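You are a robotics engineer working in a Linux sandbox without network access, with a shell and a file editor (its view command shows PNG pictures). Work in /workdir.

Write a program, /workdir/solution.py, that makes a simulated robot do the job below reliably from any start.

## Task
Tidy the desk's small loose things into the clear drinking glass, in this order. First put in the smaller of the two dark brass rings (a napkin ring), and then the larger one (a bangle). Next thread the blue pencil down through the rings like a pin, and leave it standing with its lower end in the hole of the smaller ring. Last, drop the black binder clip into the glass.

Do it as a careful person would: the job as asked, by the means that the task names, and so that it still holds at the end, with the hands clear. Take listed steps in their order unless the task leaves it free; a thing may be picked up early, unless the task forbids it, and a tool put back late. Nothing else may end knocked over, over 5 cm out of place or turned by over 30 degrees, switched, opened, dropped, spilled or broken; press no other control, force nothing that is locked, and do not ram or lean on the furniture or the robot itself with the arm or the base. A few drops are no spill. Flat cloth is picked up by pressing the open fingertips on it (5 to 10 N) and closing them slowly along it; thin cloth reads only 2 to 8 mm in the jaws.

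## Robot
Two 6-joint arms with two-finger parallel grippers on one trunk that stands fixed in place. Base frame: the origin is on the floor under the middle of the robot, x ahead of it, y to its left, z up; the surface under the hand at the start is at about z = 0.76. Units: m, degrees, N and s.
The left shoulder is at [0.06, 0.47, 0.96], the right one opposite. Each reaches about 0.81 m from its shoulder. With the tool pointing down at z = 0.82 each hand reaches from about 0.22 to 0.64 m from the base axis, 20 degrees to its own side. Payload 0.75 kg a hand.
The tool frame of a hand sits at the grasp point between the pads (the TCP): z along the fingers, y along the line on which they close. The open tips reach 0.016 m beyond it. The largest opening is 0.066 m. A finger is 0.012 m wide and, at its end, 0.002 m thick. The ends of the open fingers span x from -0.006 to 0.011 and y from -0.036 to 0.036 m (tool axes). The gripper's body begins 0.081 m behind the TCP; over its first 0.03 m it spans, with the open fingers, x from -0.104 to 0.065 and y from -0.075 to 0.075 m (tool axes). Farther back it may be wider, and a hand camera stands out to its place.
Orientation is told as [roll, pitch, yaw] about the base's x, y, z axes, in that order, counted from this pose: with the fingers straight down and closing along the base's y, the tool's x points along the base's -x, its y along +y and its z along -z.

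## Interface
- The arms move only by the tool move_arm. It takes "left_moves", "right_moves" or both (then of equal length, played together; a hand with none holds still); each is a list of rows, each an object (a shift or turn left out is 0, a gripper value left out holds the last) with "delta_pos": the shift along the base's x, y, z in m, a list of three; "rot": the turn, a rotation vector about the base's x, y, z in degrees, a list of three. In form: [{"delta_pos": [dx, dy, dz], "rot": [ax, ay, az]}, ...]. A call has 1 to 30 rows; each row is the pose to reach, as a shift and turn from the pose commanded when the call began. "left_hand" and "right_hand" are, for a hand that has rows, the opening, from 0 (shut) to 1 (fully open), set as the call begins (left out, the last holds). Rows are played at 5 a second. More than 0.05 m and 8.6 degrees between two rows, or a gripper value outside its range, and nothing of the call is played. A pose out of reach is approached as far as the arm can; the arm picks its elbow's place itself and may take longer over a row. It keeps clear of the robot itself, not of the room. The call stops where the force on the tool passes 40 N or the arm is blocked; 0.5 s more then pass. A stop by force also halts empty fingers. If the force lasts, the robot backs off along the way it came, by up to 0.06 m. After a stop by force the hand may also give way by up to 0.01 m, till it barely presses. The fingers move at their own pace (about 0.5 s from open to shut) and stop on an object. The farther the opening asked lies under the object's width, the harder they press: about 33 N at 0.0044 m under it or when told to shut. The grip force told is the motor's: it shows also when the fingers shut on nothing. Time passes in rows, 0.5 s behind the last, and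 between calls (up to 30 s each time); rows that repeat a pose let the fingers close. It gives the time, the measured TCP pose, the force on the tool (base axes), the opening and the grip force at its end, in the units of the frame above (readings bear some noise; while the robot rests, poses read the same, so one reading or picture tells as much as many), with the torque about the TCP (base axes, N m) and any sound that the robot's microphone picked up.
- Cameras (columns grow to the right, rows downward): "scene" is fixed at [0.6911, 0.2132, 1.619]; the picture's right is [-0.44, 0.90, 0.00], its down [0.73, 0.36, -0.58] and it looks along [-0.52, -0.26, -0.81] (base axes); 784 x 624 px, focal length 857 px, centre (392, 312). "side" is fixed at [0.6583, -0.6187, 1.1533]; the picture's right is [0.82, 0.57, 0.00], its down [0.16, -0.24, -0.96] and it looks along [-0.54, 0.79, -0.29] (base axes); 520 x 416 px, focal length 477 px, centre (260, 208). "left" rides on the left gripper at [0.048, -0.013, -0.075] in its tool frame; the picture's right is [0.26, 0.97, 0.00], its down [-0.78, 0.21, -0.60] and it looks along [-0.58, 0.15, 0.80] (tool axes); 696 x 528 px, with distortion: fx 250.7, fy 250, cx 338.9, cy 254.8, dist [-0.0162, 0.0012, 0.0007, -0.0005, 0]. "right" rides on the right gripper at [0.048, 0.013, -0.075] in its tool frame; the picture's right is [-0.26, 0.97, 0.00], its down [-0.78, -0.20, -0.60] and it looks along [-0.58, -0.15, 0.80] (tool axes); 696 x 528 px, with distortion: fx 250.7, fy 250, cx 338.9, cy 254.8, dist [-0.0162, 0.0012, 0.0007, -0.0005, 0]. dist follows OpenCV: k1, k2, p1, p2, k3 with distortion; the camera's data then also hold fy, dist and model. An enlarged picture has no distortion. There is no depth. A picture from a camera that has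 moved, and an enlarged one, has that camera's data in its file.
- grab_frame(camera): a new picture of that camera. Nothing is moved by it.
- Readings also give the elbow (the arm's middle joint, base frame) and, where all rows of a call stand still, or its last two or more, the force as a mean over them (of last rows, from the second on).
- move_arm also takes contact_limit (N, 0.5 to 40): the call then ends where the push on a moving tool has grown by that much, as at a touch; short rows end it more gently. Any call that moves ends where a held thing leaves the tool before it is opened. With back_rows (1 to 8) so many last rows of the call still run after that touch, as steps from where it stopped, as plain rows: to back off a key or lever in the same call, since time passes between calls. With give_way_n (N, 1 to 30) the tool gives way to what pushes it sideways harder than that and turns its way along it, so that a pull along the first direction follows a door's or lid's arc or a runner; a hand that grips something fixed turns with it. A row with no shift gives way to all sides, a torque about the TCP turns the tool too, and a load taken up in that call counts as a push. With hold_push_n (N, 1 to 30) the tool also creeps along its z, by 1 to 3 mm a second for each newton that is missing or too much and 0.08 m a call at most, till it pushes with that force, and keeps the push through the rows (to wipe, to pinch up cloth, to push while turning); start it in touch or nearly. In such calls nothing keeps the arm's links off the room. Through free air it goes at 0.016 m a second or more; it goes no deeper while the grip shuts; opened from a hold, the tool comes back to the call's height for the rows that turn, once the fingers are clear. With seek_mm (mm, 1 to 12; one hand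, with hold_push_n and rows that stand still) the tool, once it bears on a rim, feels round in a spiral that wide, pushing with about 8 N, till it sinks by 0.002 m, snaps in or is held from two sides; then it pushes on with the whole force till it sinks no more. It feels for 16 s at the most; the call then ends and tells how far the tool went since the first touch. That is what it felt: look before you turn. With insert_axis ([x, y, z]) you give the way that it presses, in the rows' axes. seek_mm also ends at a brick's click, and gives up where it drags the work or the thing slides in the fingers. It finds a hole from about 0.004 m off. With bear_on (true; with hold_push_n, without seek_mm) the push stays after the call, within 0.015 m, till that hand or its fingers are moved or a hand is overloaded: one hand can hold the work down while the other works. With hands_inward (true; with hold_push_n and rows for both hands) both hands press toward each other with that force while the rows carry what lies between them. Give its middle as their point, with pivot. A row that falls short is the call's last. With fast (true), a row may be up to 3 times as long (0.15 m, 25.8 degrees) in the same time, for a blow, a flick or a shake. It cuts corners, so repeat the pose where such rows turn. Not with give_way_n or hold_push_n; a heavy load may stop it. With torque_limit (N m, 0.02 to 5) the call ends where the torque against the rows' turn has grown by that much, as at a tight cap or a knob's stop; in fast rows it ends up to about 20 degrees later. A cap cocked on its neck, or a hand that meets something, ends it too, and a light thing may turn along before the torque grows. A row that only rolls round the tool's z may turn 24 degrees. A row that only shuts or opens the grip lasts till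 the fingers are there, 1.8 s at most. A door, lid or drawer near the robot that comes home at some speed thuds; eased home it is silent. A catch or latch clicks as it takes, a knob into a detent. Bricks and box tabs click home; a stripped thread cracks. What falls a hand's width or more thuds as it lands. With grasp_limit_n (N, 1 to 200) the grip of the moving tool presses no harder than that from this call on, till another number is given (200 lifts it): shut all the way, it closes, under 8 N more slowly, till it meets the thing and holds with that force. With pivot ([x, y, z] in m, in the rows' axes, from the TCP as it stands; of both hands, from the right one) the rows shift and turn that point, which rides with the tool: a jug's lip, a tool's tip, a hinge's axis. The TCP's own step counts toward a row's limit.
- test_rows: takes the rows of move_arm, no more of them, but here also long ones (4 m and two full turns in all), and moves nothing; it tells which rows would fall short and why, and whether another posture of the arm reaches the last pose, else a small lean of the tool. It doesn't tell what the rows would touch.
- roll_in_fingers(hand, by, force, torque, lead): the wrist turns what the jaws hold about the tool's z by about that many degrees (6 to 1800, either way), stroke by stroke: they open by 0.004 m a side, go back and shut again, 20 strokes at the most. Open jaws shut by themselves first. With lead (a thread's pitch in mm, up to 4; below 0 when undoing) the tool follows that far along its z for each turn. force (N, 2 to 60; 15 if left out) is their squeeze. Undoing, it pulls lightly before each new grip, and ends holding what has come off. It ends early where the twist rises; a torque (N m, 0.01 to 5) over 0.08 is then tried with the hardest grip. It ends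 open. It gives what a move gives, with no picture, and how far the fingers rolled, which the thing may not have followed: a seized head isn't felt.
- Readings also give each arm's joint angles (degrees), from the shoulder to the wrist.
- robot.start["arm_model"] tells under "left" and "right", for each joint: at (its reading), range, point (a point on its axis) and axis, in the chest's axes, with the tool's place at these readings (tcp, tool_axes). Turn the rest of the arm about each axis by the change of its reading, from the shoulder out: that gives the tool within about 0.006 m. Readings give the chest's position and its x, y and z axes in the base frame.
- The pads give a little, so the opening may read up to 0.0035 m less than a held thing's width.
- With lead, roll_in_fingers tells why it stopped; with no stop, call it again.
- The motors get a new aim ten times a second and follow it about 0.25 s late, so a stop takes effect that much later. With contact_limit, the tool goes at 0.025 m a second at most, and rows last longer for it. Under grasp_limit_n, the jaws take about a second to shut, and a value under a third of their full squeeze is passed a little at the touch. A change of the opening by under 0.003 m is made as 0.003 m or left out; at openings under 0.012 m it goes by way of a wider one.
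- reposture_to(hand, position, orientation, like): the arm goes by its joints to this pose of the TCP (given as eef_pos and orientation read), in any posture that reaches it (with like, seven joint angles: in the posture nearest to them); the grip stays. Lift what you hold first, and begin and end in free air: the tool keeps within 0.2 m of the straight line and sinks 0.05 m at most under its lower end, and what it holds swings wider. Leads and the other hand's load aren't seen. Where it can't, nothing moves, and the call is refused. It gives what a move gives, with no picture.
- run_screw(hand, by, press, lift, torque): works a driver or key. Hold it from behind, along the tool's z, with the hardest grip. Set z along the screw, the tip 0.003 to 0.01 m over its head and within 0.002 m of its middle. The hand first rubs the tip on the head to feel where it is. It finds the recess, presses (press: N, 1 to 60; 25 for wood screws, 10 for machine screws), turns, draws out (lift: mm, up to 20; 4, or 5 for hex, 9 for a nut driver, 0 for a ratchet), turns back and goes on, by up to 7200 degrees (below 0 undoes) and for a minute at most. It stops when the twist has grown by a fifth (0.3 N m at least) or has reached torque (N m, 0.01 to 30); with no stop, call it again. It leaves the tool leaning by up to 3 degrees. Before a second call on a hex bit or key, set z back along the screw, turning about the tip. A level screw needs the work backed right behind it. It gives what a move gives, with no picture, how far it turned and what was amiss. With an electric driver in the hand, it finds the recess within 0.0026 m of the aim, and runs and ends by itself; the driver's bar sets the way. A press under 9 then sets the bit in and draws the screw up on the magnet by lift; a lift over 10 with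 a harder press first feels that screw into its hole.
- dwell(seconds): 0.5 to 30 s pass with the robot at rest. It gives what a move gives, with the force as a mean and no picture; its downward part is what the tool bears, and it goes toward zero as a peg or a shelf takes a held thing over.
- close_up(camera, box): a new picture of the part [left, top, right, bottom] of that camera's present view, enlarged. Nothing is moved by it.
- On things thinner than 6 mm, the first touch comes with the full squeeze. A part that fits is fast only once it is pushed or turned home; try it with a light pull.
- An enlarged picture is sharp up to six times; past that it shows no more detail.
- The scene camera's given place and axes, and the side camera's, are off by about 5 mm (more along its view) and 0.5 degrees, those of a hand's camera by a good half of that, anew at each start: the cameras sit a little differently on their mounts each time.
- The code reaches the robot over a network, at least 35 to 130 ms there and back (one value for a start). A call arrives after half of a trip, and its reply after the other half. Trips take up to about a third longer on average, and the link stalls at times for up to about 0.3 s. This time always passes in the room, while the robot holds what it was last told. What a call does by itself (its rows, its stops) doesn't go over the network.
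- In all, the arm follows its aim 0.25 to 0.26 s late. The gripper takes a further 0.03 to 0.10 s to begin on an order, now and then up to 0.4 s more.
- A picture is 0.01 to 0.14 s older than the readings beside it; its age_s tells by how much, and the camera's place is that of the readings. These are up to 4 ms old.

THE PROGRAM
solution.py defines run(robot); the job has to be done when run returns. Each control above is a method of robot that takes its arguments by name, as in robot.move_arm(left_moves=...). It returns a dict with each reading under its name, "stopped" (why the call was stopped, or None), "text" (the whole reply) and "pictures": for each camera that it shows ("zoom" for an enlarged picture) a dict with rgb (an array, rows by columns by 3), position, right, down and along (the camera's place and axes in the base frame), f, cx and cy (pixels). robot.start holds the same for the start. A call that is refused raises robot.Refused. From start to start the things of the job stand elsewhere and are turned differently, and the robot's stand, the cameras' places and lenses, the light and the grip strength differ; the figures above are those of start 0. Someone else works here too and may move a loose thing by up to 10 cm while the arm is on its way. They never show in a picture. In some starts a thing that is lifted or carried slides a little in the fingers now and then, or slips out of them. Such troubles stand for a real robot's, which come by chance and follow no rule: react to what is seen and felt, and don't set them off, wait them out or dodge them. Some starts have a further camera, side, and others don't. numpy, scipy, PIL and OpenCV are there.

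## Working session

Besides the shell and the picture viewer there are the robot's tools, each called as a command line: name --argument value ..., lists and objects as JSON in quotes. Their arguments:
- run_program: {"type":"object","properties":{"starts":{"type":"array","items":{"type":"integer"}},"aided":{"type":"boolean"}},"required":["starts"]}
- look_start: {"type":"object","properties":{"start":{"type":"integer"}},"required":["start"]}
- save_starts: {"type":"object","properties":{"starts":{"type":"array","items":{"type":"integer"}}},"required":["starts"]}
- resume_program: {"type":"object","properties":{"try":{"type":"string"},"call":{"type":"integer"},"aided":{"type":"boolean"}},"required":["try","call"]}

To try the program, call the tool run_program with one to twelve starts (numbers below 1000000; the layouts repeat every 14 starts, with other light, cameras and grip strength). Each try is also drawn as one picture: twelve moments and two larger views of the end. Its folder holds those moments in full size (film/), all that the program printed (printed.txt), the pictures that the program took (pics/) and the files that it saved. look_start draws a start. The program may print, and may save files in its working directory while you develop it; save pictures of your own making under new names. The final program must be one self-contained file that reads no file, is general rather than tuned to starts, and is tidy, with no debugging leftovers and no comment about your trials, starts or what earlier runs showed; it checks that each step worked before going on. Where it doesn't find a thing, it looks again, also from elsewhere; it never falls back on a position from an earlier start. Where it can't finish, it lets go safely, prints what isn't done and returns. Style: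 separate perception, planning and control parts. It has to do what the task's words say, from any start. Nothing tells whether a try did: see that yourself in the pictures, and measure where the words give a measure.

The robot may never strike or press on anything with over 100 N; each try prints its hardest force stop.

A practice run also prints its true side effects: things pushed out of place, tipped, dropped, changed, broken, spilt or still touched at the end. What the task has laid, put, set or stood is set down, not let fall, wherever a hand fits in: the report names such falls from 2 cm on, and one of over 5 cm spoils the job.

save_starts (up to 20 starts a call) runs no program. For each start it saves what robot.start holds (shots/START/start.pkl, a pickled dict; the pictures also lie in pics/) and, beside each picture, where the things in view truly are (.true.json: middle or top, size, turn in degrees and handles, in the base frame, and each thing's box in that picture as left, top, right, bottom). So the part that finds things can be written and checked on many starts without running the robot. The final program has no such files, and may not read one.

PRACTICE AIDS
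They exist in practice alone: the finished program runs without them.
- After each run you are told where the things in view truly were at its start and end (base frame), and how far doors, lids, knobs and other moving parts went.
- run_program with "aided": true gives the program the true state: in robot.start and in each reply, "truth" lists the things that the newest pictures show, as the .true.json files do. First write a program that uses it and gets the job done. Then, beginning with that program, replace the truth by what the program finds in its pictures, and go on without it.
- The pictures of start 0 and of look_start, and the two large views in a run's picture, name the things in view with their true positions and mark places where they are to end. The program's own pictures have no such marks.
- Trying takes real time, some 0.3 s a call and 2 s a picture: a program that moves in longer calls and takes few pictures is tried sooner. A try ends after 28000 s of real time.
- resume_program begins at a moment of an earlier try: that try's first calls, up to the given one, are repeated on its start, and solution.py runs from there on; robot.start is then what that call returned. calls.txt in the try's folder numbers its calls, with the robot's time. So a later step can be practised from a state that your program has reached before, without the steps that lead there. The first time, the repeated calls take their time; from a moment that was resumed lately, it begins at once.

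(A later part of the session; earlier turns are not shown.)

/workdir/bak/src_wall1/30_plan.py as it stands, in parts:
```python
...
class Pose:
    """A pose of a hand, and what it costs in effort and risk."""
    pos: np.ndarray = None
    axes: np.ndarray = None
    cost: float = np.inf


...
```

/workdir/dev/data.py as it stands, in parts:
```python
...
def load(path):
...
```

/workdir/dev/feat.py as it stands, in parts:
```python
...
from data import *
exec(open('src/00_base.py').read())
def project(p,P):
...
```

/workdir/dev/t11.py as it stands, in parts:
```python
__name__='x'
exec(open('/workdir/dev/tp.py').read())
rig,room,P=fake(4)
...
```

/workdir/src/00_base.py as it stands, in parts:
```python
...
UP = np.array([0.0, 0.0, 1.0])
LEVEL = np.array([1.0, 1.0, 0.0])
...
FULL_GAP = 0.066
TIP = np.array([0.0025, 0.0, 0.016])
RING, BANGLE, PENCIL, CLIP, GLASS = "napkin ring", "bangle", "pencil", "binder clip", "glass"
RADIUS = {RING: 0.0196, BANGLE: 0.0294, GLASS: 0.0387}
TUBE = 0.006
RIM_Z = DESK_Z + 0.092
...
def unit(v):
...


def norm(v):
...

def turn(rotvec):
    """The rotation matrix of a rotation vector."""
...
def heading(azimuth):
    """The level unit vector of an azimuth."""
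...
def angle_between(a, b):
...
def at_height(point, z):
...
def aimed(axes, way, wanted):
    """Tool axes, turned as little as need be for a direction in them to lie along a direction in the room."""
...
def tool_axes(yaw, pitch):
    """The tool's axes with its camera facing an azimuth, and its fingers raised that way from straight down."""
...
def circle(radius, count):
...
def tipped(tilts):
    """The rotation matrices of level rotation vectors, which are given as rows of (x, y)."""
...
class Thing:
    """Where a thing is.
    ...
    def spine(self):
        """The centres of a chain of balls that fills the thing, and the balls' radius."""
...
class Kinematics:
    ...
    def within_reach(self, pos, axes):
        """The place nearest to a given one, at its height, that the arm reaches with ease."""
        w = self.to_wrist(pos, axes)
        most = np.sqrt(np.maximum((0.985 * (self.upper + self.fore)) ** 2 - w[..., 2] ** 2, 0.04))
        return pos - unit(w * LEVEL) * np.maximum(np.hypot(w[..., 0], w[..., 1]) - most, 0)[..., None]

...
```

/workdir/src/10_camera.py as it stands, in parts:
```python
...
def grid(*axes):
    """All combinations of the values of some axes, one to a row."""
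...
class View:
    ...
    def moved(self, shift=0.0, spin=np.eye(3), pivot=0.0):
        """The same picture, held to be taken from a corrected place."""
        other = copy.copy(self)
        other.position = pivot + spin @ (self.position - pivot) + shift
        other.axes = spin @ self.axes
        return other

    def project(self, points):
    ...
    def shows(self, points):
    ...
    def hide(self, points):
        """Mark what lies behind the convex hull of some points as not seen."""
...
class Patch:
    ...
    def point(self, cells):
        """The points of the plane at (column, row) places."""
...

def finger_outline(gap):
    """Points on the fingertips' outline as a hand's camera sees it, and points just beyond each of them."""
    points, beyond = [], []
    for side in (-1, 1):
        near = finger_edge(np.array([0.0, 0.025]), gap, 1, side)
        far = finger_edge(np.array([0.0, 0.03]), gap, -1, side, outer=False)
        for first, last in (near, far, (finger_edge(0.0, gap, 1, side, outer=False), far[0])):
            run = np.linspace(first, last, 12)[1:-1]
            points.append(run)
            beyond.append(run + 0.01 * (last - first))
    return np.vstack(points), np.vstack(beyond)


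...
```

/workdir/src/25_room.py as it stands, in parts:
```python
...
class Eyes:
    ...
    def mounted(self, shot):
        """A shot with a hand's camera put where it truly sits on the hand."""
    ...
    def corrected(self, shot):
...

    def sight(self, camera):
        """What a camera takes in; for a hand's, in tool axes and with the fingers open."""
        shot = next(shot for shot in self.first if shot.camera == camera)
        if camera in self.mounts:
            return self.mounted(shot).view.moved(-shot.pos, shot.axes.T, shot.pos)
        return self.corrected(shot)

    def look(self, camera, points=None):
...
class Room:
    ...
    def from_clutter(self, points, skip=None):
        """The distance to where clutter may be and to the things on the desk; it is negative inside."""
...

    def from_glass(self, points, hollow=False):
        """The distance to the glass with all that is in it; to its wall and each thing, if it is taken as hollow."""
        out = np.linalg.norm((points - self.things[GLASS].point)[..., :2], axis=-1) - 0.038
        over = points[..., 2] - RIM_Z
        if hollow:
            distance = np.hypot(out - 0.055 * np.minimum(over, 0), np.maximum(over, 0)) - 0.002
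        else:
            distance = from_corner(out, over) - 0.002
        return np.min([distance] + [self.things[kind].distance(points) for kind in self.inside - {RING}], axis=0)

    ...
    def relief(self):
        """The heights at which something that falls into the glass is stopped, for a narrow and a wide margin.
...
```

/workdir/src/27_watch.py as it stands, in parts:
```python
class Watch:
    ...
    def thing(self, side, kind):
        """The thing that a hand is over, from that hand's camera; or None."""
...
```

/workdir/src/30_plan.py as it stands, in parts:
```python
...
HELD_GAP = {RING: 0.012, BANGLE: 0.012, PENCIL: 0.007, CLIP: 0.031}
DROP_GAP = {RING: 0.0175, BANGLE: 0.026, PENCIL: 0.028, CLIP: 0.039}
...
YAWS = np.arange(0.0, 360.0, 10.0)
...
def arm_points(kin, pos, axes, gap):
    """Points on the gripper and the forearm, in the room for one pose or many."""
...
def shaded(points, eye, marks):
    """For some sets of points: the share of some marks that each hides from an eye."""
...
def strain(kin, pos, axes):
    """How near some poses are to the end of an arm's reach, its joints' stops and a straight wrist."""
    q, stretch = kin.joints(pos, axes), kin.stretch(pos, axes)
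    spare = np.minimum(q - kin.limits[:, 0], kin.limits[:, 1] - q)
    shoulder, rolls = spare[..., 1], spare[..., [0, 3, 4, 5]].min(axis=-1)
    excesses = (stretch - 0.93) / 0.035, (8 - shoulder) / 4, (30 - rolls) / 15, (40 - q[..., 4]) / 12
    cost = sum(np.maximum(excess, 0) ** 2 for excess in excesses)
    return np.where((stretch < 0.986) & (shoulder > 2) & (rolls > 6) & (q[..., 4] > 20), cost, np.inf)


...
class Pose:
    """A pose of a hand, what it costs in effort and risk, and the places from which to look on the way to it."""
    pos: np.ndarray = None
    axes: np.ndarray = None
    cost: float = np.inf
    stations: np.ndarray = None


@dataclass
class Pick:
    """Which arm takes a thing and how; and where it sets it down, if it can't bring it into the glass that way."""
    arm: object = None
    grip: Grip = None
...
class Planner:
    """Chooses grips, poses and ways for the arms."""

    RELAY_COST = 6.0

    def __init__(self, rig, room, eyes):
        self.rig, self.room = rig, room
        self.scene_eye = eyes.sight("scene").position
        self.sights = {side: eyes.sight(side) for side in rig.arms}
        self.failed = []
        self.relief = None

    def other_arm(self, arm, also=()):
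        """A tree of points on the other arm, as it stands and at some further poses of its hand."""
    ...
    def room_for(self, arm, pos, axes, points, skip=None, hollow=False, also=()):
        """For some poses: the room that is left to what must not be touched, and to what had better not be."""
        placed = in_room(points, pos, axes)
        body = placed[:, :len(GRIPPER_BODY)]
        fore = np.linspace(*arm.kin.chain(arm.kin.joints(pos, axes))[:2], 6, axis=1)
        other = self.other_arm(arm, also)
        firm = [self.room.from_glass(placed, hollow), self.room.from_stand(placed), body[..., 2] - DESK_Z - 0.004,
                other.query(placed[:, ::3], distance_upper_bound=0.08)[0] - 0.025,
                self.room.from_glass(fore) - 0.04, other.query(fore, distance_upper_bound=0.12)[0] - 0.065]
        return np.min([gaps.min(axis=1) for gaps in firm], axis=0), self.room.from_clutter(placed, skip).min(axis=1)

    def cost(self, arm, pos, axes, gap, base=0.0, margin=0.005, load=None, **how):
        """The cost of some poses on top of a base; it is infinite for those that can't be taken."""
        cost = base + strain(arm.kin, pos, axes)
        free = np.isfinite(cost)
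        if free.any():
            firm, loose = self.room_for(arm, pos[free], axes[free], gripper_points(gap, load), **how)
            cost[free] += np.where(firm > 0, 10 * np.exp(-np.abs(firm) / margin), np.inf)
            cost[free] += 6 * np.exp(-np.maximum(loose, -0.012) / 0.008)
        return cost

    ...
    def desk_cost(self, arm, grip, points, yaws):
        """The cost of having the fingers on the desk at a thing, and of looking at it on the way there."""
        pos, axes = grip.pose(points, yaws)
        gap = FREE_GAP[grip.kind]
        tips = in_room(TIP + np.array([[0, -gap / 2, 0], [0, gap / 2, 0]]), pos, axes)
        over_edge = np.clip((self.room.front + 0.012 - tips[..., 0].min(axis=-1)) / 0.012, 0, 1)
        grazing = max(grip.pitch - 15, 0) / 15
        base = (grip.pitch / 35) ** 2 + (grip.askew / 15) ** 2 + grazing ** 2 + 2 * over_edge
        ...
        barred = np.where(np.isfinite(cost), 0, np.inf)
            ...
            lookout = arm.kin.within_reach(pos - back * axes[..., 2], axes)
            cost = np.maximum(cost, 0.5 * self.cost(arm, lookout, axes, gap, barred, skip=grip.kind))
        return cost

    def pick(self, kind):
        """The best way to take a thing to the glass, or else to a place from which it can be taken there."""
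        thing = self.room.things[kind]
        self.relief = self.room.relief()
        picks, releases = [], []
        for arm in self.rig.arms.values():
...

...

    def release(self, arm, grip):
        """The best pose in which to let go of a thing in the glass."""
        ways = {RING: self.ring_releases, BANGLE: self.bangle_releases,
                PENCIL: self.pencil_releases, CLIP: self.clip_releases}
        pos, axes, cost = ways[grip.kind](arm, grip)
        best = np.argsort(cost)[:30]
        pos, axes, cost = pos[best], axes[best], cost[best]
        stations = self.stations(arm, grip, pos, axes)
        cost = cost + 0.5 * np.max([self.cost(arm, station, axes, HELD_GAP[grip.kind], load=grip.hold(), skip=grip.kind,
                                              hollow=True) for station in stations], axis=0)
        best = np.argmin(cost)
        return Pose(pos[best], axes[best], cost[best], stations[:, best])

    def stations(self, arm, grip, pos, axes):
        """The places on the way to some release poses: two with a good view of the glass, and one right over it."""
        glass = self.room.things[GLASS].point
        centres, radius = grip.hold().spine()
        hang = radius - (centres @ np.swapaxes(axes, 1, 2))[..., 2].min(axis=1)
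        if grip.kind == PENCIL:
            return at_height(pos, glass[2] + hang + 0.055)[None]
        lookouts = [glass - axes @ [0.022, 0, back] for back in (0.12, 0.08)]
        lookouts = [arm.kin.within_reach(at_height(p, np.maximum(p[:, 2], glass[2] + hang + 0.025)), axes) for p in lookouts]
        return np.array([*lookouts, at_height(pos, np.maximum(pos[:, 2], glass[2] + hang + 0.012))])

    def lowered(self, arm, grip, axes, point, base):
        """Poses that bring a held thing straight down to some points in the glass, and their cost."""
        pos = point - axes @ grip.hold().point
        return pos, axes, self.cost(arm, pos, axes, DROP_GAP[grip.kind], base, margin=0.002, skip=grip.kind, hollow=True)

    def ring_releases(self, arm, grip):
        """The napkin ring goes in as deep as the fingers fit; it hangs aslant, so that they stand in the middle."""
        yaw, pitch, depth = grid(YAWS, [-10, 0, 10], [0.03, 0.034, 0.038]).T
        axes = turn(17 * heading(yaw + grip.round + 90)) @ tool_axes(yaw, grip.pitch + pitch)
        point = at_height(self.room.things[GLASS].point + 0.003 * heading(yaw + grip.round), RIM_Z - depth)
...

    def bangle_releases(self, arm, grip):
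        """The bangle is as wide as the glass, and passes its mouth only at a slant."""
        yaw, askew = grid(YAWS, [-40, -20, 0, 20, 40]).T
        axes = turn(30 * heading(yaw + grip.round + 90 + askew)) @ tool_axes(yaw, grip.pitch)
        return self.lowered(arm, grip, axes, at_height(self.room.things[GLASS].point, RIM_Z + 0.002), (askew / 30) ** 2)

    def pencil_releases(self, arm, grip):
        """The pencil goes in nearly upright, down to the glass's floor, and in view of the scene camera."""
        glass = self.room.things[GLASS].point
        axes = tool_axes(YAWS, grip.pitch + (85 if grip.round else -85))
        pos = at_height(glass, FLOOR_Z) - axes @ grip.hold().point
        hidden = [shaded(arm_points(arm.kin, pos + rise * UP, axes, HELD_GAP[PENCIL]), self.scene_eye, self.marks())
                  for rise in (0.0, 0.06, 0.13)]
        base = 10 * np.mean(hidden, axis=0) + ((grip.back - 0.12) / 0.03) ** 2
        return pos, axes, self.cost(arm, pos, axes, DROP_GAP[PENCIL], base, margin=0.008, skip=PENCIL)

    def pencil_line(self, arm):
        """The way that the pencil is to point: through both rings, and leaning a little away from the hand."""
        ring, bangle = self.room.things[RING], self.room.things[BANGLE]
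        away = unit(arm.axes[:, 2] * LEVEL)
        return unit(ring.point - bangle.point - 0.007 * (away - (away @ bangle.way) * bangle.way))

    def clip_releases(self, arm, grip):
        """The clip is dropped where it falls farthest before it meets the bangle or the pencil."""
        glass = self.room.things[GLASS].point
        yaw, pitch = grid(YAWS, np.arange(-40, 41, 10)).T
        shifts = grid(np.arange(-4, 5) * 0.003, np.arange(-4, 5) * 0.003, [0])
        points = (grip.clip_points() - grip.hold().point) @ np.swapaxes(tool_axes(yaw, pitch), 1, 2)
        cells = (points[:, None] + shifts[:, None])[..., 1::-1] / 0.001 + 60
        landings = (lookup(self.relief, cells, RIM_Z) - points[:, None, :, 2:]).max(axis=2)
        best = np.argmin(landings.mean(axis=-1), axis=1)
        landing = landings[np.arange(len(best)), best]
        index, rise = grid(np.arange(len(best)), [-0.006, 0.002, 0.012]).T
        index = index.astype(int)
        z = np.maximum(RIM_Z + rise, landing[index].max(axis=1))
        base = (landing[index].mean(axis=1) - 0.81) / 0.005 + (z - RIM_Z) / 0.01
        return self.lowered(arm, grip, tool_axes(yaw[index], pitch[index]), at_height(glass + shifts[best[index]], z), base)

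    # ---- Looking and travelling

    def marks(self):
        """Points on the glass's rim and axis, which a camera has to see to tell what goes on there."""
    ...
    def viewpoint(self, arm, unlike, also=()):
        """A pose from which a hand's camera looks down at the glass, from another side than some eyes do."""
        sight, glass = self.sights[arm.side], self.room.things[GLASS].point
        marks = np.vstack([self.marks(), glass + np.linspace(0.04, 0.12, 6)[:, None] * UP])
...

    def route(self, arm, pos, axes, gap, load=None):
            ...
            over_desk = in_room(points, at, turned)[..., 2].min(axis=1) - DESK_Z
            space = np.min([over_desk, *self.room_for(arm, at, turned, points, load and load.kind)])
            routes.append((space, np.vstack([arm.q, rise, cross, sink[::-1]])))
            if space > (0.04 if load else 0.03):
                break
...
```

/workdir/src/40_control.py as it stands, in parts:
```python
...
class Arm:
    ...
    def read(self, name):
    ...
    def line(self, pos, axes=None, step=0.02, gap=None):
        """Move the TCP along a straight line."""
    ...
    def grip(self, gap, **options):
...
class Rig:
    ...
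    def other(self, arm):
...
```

```bash
cd /workdir && python - <<'E'
import re
def sub(path, old, new, count=1):
    s=open(path).read(); assert s.count(old)>=1, (path, old); open(path,'w').write(s.replace(old,new,count))

sub('src/00_base.py','(0.985 * (self.upper + self.fore))','(0.97 * (self.upper + self.fore))')

# ---- camera
sub('src/10_camera.py','''def finger_outline(gap):''','''def hide_thing(view, thing):
    """Mark the parts of a picture that a thing fills."""
    centres, radius = thing.spine()
    for centre in centres:
        view.hide(centre + (radius + 0.003) * circle(1.0, 10) @ view.axes.T)


def finger_outline(gap):''')
sub('src/10_camera.py','''        other.axes = spin @ self.axes
        return other''','''        other.axes = spin @ self.axes
        other.clear = self.clear.copy()
        return other''')

# ---- eyes / room
sub('src/25_room.py','''    def sight(self, camera):
        """What a camera takes in; for a hand's, in tool axes and with the fingers open."""
        shot = next(shot for shot in self.first if shot.camera == camera)
        if camera in self.mounts:
            return self.mounted(shot).view.moved(-shot.pos, shot.axes.T, shot.pos)
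        return self.corrected(shot)
''','''    def sight(self, camera, gap=FULL_GAP, load=None):
        """What a camera takes in; for a hand's, in tool axes and past the fingers and their load."""
        shot = next(shot for shot in self.first if shot.camera == camera)
        if camera not in self.mounts:
            return self.corrected(shot)
        view = self.mounted(replace(shot, gap=gap)).view.moved(-shot.pos, shot.axes.T, shot.pos)
        if load:
            hide_thing(view, load)
        return view
''')
sub('src/25_room.py','def from_glass(self, points, hollow=False):','def from_glass(self, points, hollow=False, skip=None):')
sub('src/25_room.py','''for kind in self.inside - {RING}], axis=0)''','''for kind in self.inside - {RING, skip}], axis=0)''')

# ---- planner
P='src/30_plan.py'
sub(P,'''(stretch - 0.93) / 0.035,''','''(stretch - 0.92) / 0.025,''')
sub(P,'''(stretch < 0.986)''','''(stretch < 0.98)''')
sub(P,'''    stations: np.ndarray = None

''','''    stations: np.ndarray = None
    inward: np.ndarray = None

    def shifted(self, shift):
        return replace(self, pos=self.pos + shift, stations=self.stations + shift, inward=self.inward + shift)

''')
sub(P,'''    """A pose of a hand, what it costs in effort and risk, and the places from which to look on the way to it."""''',
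'''    """A pose of a hand, and what it costs in effort and risk.

    One in the glass is reached by way of stations, from which the hand looks, and then of some inward places.
    """''')
sub(P,'''        self.rig, self.room = rig, room
        self.scene_eye = eyes.sight("scene").position
        self.sights = {side: eyes.sight(side) for side in rig.arms}
''','''        self.rig, self.room, self.eyes = rig, room, eyes
        self.scene_eye = eyes.sight("scene").position
''')
sub(P,'''self.room.from_glass(placed, hollow), ''','''self.room.from_glass(placed, hollow, skip), ''')
sub(P,'''        return np.min([gaps.min(axis=1) for gaps in firm], axis=0), self.room.from_clutter(placed, skip).min(axis=1)''',
'''        loose = self.room.from_clutter(placed, skip) - self.SWAY * np.linalg.norm(points - TIP, axis=1)
        return np.min([gaps.min(axis=1) for gaps in firm], axis=0), loose.min(axis=1)''')
sub(P,'''    RELAY_COST = 6.0
''','''    RELAY_COST = 6.0
    SWAY = 0.07
''')
sub(P,'np.maximum(loose, -0.012)','np.maximum(loose, -0.02)')
sub(P,'cost = np.maximum(cost, 0.5 * self.cost(arm, lookout','cost = np.maximum(cost, self.cost(arm, lookout')
s=open(P).read()
a=s.index('    def release(self, arm, grip):'); b=s.index('    def lowered(')
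s=s[:a]+'''    def release(self, arm, grip):
        """The best pose in which to let go of a thing in the glass."""
        ways = {RING: self.ring_releases, BANGLE: self.bangle_releases,
                PENCIL: self.pencil_releases, CLIP: self.clip_releases}
        pos, axes, cost = ways[grip.kind](arm, grip)
        return self.entry(arm, pos[:, None], axes, cost, HELD_GAP[grip.kind], grip.hold())

    def entry(self, arm, inward, axes, cost, gap, load=None):
        """Of some ways into the glass, the one that is best together with its stations."""
        best = np.argsort(cost)[:40]
        inward, axes, cost = inward[best], axes[best], cost[best]
        stations = self.stations(arm, inward[:, 0], axes, load)
        cost = cost + 0.5 * np.max([self.cost(arm, station, axes, gap, load=load, hollow=True, skip=load and load.kind)
                                    for station in stations], axis=0)
        if len(stations) > 1:
            rim = self.room.things[GLASS].point + circle(RADIUS[GLASS], 48)
            seen = self.eyes.sight(arm.side, gap, load).shows((rim - stations[-1][:, None]) @ axes).mean(axis=1)
            cost = cost + (np.maximum(0.5 - seen, 0) / 0.06) ** 2
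        best = np.argmin(cost)
        return Pose(inward[best, -1], axes[best], cost[best], stations[:, best], inward[best])

    def stations(self, arm, pos, axes, load):
        """The places on the way to some poses in the glass: two with a good view of it, and one right over it."""
        glass = self.room.things[GLASS].point
        centres, radius = load.spine() if load else (TIP[None], 2 * TUBE)
        clear = glass[2] + radius - (centres @ np.swapaxes(axes, 1, 2))[..., 2].min(axis=1)
        if load and load.kind == PENCIL:
            return at_height(pos, clear + 0.055)[None]
        lookouts = [glass - axes @ [0.022, 0, back] for back in (0.12, 0.08)]
        lookouts = [arm.kin.within_reach(at_height(p, np.maximum(p[:, 2], clear + 0.025)), axes) for p in lookouts]
        return np.array([*lookouts, at_height(pos, np.maximum(pos[:, 2], clear + 0.012))])

'''+s[b:]
a=s.index('    def bangle_releases('); b=s.index('    def clip_releases(')
s=s[:a]+'''    def bangle_releases(self, arm, grip):
        """The bangle is as wide as the glass, and goes in at a slant, so that the outer finger stays over the rim."""
        yaw, askew = grid(YAWS, [-40, -20, 0, 20, 40]).T
        axes = turn(34 * heading(yaw + grip.round + 90 + askew)) @ tool_axes(yaw, grip.pitch)
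        return self.lowered(arm, grip, axes, at_height(self.room.things[GLASS].point, RIM_Z - 0.007), (askew / 30) ** 2)

    def levelling(self, arm):
        """The way on which shut fingertips push the bangle's high side round and down till it lies level."""
        bangle = self.room.things[BANGLE]
        centre, high = at_height(self.room.things[GLASS].point, bangle.point[2]), -unit(bangle.way * LEVEL)
        slants = np.radians(np.linspace(angle_between(bangle.way, UP) + 30, 17, 5))[:, None]
        tips = centre + 0.027 * np.cos(slants) * high + RADIUS[BANGLE] * np.sin(slants) * UP
        yaw, lean = grid(YAWS, [4, 12, 20]).T
        axes = turn(lean[:, None] * np.cross(high, UP)) @ tool_axes(yaw, 0)
        inward = tips - (axes @ TIP)[:, None]
        base = ((lean - 10) / 10) ** 2 + (heading(yaw + 90) @ high) ** 2
        cost = self.cost(arm, inward[:, -1], axes, 0.0, base, margin=0.002, skip=BANGLE, hollow=True)
        return self.entry(arm, inward, axes, cost, 0.0)

    def pencil_line(self):
        """The pencil as it is to be let go: its tip in the napkin ring, through the bangle, and clear of its wall."""
        ring, bangle = self.room.things[RING], self.room.things[BANGLE]
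        leans = grid(np.arange(-24, 25, 2), np.arange(-24, 25, 2))
        ways = -tipped(leans)[..., 2]
        shafts = ring.point - np.linspace(0.012, 0.1, 30)[:, None, None] * ways
        spare = self.room.from_glass(shafts, hollow=True, skip=PENCIL).min(axis=0) - 0.004
        crossings = ring.point + ways * ((bangle.point - ring.point) @ bangle.way / (ways @ bangle.way))[:, None]
        spare[np.linalg.norm(crossings - bangle.point, axis=1) > RADIUS[BANGLE]] = -1
        best = np.argmax(np.minimum(spare, 0.015) - 0.000008 * (leans ** 2).sum(axis=1))
        return Thing(PENCIL, ring.point, ways[best], spare[best])

    def pencil_releases(self, arm, grip):
        """The pencil is held on its line from the side, so that the scene camera still sees it."""
        hold = grip.hold()
        axes = aimed(tool_axes(YAWS, grip.pitch + (90 if grip.round else -90)), hold.way, self.line.way)
        pos = self.line.point - axes @ hold.point
        hidden = [shaded(arm_points(arm.kin, pos + rise * UP, axes, HELD_GAP[PENCIL]), self.scene_eye, self.marks())
                  for rise in (0.0, 0.06, 0.13)]
        base = 10 * np.mean(hidden, axis=0) + ((grip.back - 0.12) / 0.03) ** 2
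        return pos, axes, self.cost(arm, pos, axes, DROP_GAP[PENCIL], base, margin=0.008, skip=PENCIL)

'''+s[b:]
open(P,'w').write(s)
sub(P,'''        self.relief = None
''','''        self.relief = self.line = None

    def review(self):
        """Work out anew what follows from the way the things lie in the glass."""
        self.relief = self.room.relief()
        self.line = self.pencil_line() if {RING, BANGLE} <= self.room.inside else None
''')
sub(P,'''        self.relief = self.room.relief()
        picks''','''        picks''')
sub(P,'sight, glass = self.sights[arm.side], ','sight, glass = self.eyes.sight(arm.side), ')
sub(P,'''        yaw, pitch = grid(YAWS, np.arange(-40, 41, 10)).T
        shifts''','''        upright = np.array([grip.pitch - 90, grip.pitch + 90])
        yaw, pitch = grid(YAWS, np.add.outer(upright, np.arange(-60, 61, 10)).ravel()).T
        yaw, pitch = yaw[abs(pitch) < 65], pitch[abs(pitch) < 65]
        shifts''')
sub(P,'''        base = (landing[index].mean(axis=1) - 0.81) / 0.005 + (z - RIM_Z) / 0.01
''','''        aslant = abs(pitch[index, None] - upright).min(axis=1)
        base = (landing[index].mean(axis=1) - 0.8) / 0.008 + (z - RIM_Z) / 0.01 + (aslant / 18) ** 2
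''')
sub(P,'''            space = np.min([over_desk, *self.room_for(arm, at, turned, points, load and load.kind)])
            routes.append((space, np.vstack([arm.q, rise, cross, sink[::-1]])))
            if space > (0.04 if load else 0.03):''','''            spaces = np.min([over_desk, *self.room_for(arm, at, turned, points, load and load.kind)], axis=0)
            space = spaces.min() - min(spaces[0] - 0.001, 0)
            routes.append((space, np.vstack([arm.q, rise, cross, sink[::-1]])))
            if space > (0.035 if load else 0.025):''')
E
python - <<'E'
s=open('/workdir/dev/tp.py').read()
s=s.replace("t0=time.time(); p=P.pick(kind)","t0=time.time(); P.review(); p=P.pick(kind)")
s=s.replace("if kind==BANGLE: room.things[kind]=Thing(kind,at_height(G,0.834),th.way); high=-unit(th.way*LEVEL)","""if kind==BANGLE:
            room.things[kind]=Thing(kind,at_height(G,0.836),th.way); high=-unit(th.way*LEVEL); room.inside.add(kind)
            print('   level',[(a.side[0],yp(r.axes),round(r.cost,1)) for a in rig.arms.values() for r in [P.levelling(a)]])
            room.things[kind]=Thing(kind,at_height(G,0.836),unit(UP+0.12*th.way*LEVEL))""")
s=s.replace("at_height(G+0.0155*high,0.849)","at_height(G+0.02*high,0.836)")
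open('/workdir/dev/tp.py','w').write(s)
E
cd /workdir; (N=4 timeout 550 python dev/tp.py 0 1 2 3 4 5 6 > /tmp/a.txt 2>&1 & N=4 timeout 550 python dev/tp.py 7 8 9 10 11 12 13 > /tmp/b.txt 2>&1; wait); cat /tmp/a.txt /tmp/b.txt | sed 's/np.float64//g' | cut -c1-120
```

```text
0 napkin r yaw 180 p 0.0 r90.0 b0.019 cost 1.6 [0.8s] rel (160, 0) z 0.814 c 1.6
0 bangle r yaw 180 p 0.0 r90.0 b0.029 cost 0.1 [0.7s] rel (110, 0) z 0.845 c 0.1
   level [('l', (172, -18), (3.1)), ('r', (200, -12), (1.9))]
0 pencil l yaw 253 p 0.0 r180.0 b0.12 cost 4.9 [1.3s] rel (10, 90) z 0.778 c 1.3
0 binder r yaw 284 p -20.0 r180.0 b0.001 cost 7.0 [3.7s] rel (350, 60) z 0.864 c 5.1
1 napkin r yaw 180 p 0.0 r-90.0 b0.019 cost 1.6 [0.8s] rel (10, 0) z 0.814 c 1.6
1 bangle l yaw 240 p 10.0 r90.0 b0.029 cost 0.6 [0.6s] rel (330, 12) z 0.845 c 0.1
   level [('l', (240, 12), (1.2)), ('r', (60, -4), (5.7))]
1 pencil l yaw 181 p 0.0 r0.0 b0.14 cost 3.6 [1.4s] rel (100, -90) z 0.778 c 0.7
1 binder r yaw 266 p -20.0 r0.0 b0.001 cost 11.5 [3.9s] rel (40, 40) z 0.854 c 11.0
2 napkin l yaw 210 p 0.0 r-90.0 b0.019 cost 1.6 [0.7s] rel (230, 0) z 0.814 c 1.6
2 bangle r yaw 140 p 0.0 r90.0 b0.029 cost 0.2 [0.6s] rel (130, 0) z 0.845 c 0.1
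   level [('l', (161, -6), (3.1)), ('r', (211, -20), (8.2))]
2 pencil l yaw 357 p 10.0 r180.0 b0.035 cost 8.3 [1.4s] RELAY [ 0.3  -0.04  0.76] 120
2 pencil r yaw 120 p 10.0 r0.0 b0.14 cost 1.0 [1.3s] rel (210, -80) z 0.778 c 0.9
2 binder r yaw 296 p -10.0 r0.0 b0.001 cost 7.6 [3.4s] rel (20, 60) z 0.864 c 5.7
3 napkin l yaw 90 p -20.0 r-90.0 b0.019 cost 7.9 [0.6s] rel (260, -10) z 0.818 c 6.9
3 bangle r yaw 0 p 0.0 r90.0 b0.029 cost 0.1 [0.6s] rel (160, 0) z 0.845 c 0.1
   level [('l', (70, 4), (2.2)), ('r', (0, 1), (inf))]
3 pencil l yaw 76 p 0.0 r180.0 b0.14 cost 1.4 [1.3s] rel (240, 90) z 0.778 c 1.2
3 binder r yaw 259 p -38.0 r25.0 b0.001 cost 22.4 [4.0s] RELAY [ 0.42 -0.12  0.77] 150
3 binder r yaw 330 p -10.0 r180.0 b0.001 cost 5.4 [3.5s] rel (100, 60) z 0.864 c 5.3
4 napkin l yaw 90 p -20.0 r-90.0 b0.019 cost 8.5 [0.7s] rel (240, -10) z 0.818 c 6.9
4 bangle r yaw 20 p 0.0 r90.0 b0.029 cost 0.1 [0.7s] rel (170, 0) z 0.845 c 0.1
   level [('l', (80, 12), (1.2)), ('r', (269, -20), (8.0))]
4 pencil l yaw 174 p 30.0 r0.0 b0.14 cost 3.6 [1.1s] rel (170, -60) z 0.778 c 0.7
4 binder r yaw 270 p -30.0 r0.0 b0.001 cost 5.9 [3.5s] rel (100, 40) z 0.854 c 5.1
5 napkin r yaw 30 p 0.0 r90.0 b0.019 cost 2.2 [0.6s] rel (140, 0) z 0.814 c 1.7
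5 bangle r yaw 250 p 0.0 r90.0 b0.029 cost 0.1 [0.6s] rel (100, 0) z 0.845 c 0.1
   level [('l', (190, -20), (6.0)), ('r', (190, -20), (2.5))]
5 pencil l yaw 330 p 0.0 r0.0 b0.14 cost 0.5 [1.1s] rel (190, -90) z 0.778 c 0.5
5 binder r yaw 189 p -10.0 r-12.0 b0.001 cost 18.5 [3.6s] RELAY [ 0.38 -0.16  0.77] -30
5 binder r yaw 330 p -20.0 r0.0 b0.001 cost 5.2 [3.6s] rel (10, 60) z 0.864 c 4.9
6 napkin r yaw 180 p 0.0 r-90.0 b0.019 cost 4.1 [0.7s] rel (330, 0) z 0.814 c 4.1
6 bangle r yaw 260 p 0.0 r90.0 b0.029 cost 0.1 [0.7s] rel (180, 0) z 0.845 c 0.1
   level [('l', (90, 12), (1.3)), ('r', (270, -20), (4.4))]
6 pencil l yaw 98 p 0.0 r180.0 b0.12 cost 3.6 [1.2s] rel (10, 90) z 0.778 c 1.1
6 binder r yaw 273 p -30.0 r180.0 b0.001 cost 5.5 [3.6s] rel (100, 40) z 0.854 c 4.6
7 napkin r yaw 320 p 0.0 r90.0 b0.019 cost 1.6 [0.7s] rel (80, 0) z 0.814 c 1.6
7 bangle r yaw 290 p 0.0 r90.0 b0.029 cost 0.1 [0.7s] rel (70, 0) z 0.845 c 0.1
   level [('l', (160, -20), (1.9)), ('r', (340, 12), (1.2))]
7 pencil l yaw 334 p 10.0 r180.0 b0.035 cost 10.1 [1.4s] RELAY [0.46 0.08 0.76] 90
7 pencil r yaw 270 p -30.0 r180.0 b0.14 cost 1.4 [1.2s] rel (20, 60) z 0.778 c 0.5
7 binder r yaw 219 p -30.0 r180.0 b0.001 cost 7.7 [3.6s] rel (0, 40) z 0.854 c 4.6
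8 napkin l yaw 180 p 0.0 r90.0 b0.019 cost 1.6 [0.6s] rel (30, 0) z 0.814 c 1.6
8 bangle l yaw 90 p -30.0 r-90.0 b0.029 cost 1.0 [0.6s] rel (230, -35) z 0.845 c 0.3
   level [('l', (320, 12), (1.2)), ('r', (360, 3), (inf))]
8 pencil l yaw 275 p 0.0 r180.0 b0.14 cost 1.9 [1.3s] rel (20, 90) z 0.778 c 1.5
8 binder r yaw 296 p -30.0 r180.0 b0.001 cost 6.6 [3.3s] rel (30, 50) z 0.864 c 5.5
9 napkin r yaw 300 p 0.0 r90.0 b0.019 cost 1.6 [0.8s] rel (160, 0) z 0.814 c 1.6
9 bangle r yaw 200 p 0.0 r90.0 b0.029 cost 0.1 [0.7s] rel (110, 0) z 0.845 c 0.1
   level [('l', (20, 12), (1.2)), ('r', (200, -20), (2.7))]
9 pencil l yaw 176 p 0.0 r0.0 b0.14 cost 2.1 [1.3s] rel (100, -90) z 0.778 c 1.9
9 binder r yaw 192 p -10.0 r180.0 b0.001 cost 5.4 [3.9s] rel (10, 60) z 0.864 c 5.3
10 napkin l yaw 210 p 0.0 r-90.0 b0.019 cost 1.6 [0.7s] rel (200, 0) z 0.814 c 1.6
10 bangle r yaw 80 p -10.0 r90.0 b0.029 cost 0.5 [0.6s] rel (170, -12) z 0.845 c 0.4
   level [('l', (80, 12), (3.2)), ('r', (0, 1), (inf))]
10 pencil l yaw 168 p 0.0 r180.0 b0.14 cost 1.0 [1.2s] rel (260, 90) z 0.778 c 1.0
10 binder r yaw 247 p -20.0 r180.0 b0.001 cost 5.7 [3.5s] rel (90, 60) z 0.864 c 5.1
11 napkin l yaw 190 p 0.0 r90.0 b0.019 cost 1.6 [0.8s] rel (350, 0) z 0.814 c 1.6
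11 bangle r yaw 260 p 0.0 r90.0 b0.029 cost 0.1 [0.7s] rel (130, 0) z 0.845 c 0.1
   level [('l', (40, 12), (1.2)), ('r', (220, -20), (5.3))]
11 pencil l yaw 21 p 0.0 r0.0 b0.035 cost 8.1 [1.4s] RELAY [0.46 0.08 0.76] -60
11 pencil l yaw 300 p 10.0 r0.0 b0.14 cost 1.3 [1.2s] rel (100, -80) z 0.778 c 0.7
11 binder r yaw 47 p 20.0 r0.0 b0.001 cost 10.1 [3.6s] rel (220, -40) z 0.854 c 9.4
12 napkin l yaw 80 p -10.0 r-90.0 b0.019 cost 3.7 [0.6s] rel (100, 0) z 0.814 c 2.9
12 bangle r yaw 260 p 0.0 r90.0 b0.029 cost 0.1 [0.6s] rel (170, 0) z 0.845 c 0.1
   level [('l', (80, 12), (1.2)), ('r', (269, -20), (8.0))]
12 pencil l yaw 85 p 10.0 r0.0 b0.14 cost 3.3 [1.2s] rel (80, -80) z 0.778 c 0.5
12 binder l yaw 172 p 0.0 r180.0 b0.001 cost 9.8 [3.6s] rel (40, 60) z 0.864 c 8.7
13 napkin r yaw 280 p 0.0 r90.0 b0.019 cost 1.6 [0.7s] rel (120, 0) z 0.814 c 1.6
13 bangle r yaw 90 p 10.0 r-90.0 b0.029 cost 0.2 [0.6s] rel (310, 12) z 0.845 c 0.1
   level [('l', (40, 12), (2.3)), ('r', (40, 20), (1.9))]
13 pencil l yaw 91 p 0.0 r180.0 b0.14 cost 2.5 [1.3s] rel (350, 90) z 0.778 c 0.7
13 binder r yaw 22 p 38.0 r0.0 b0.001 cost 12.2 [3.7s] rel (190, -32) z 0.854 c 4.4
```

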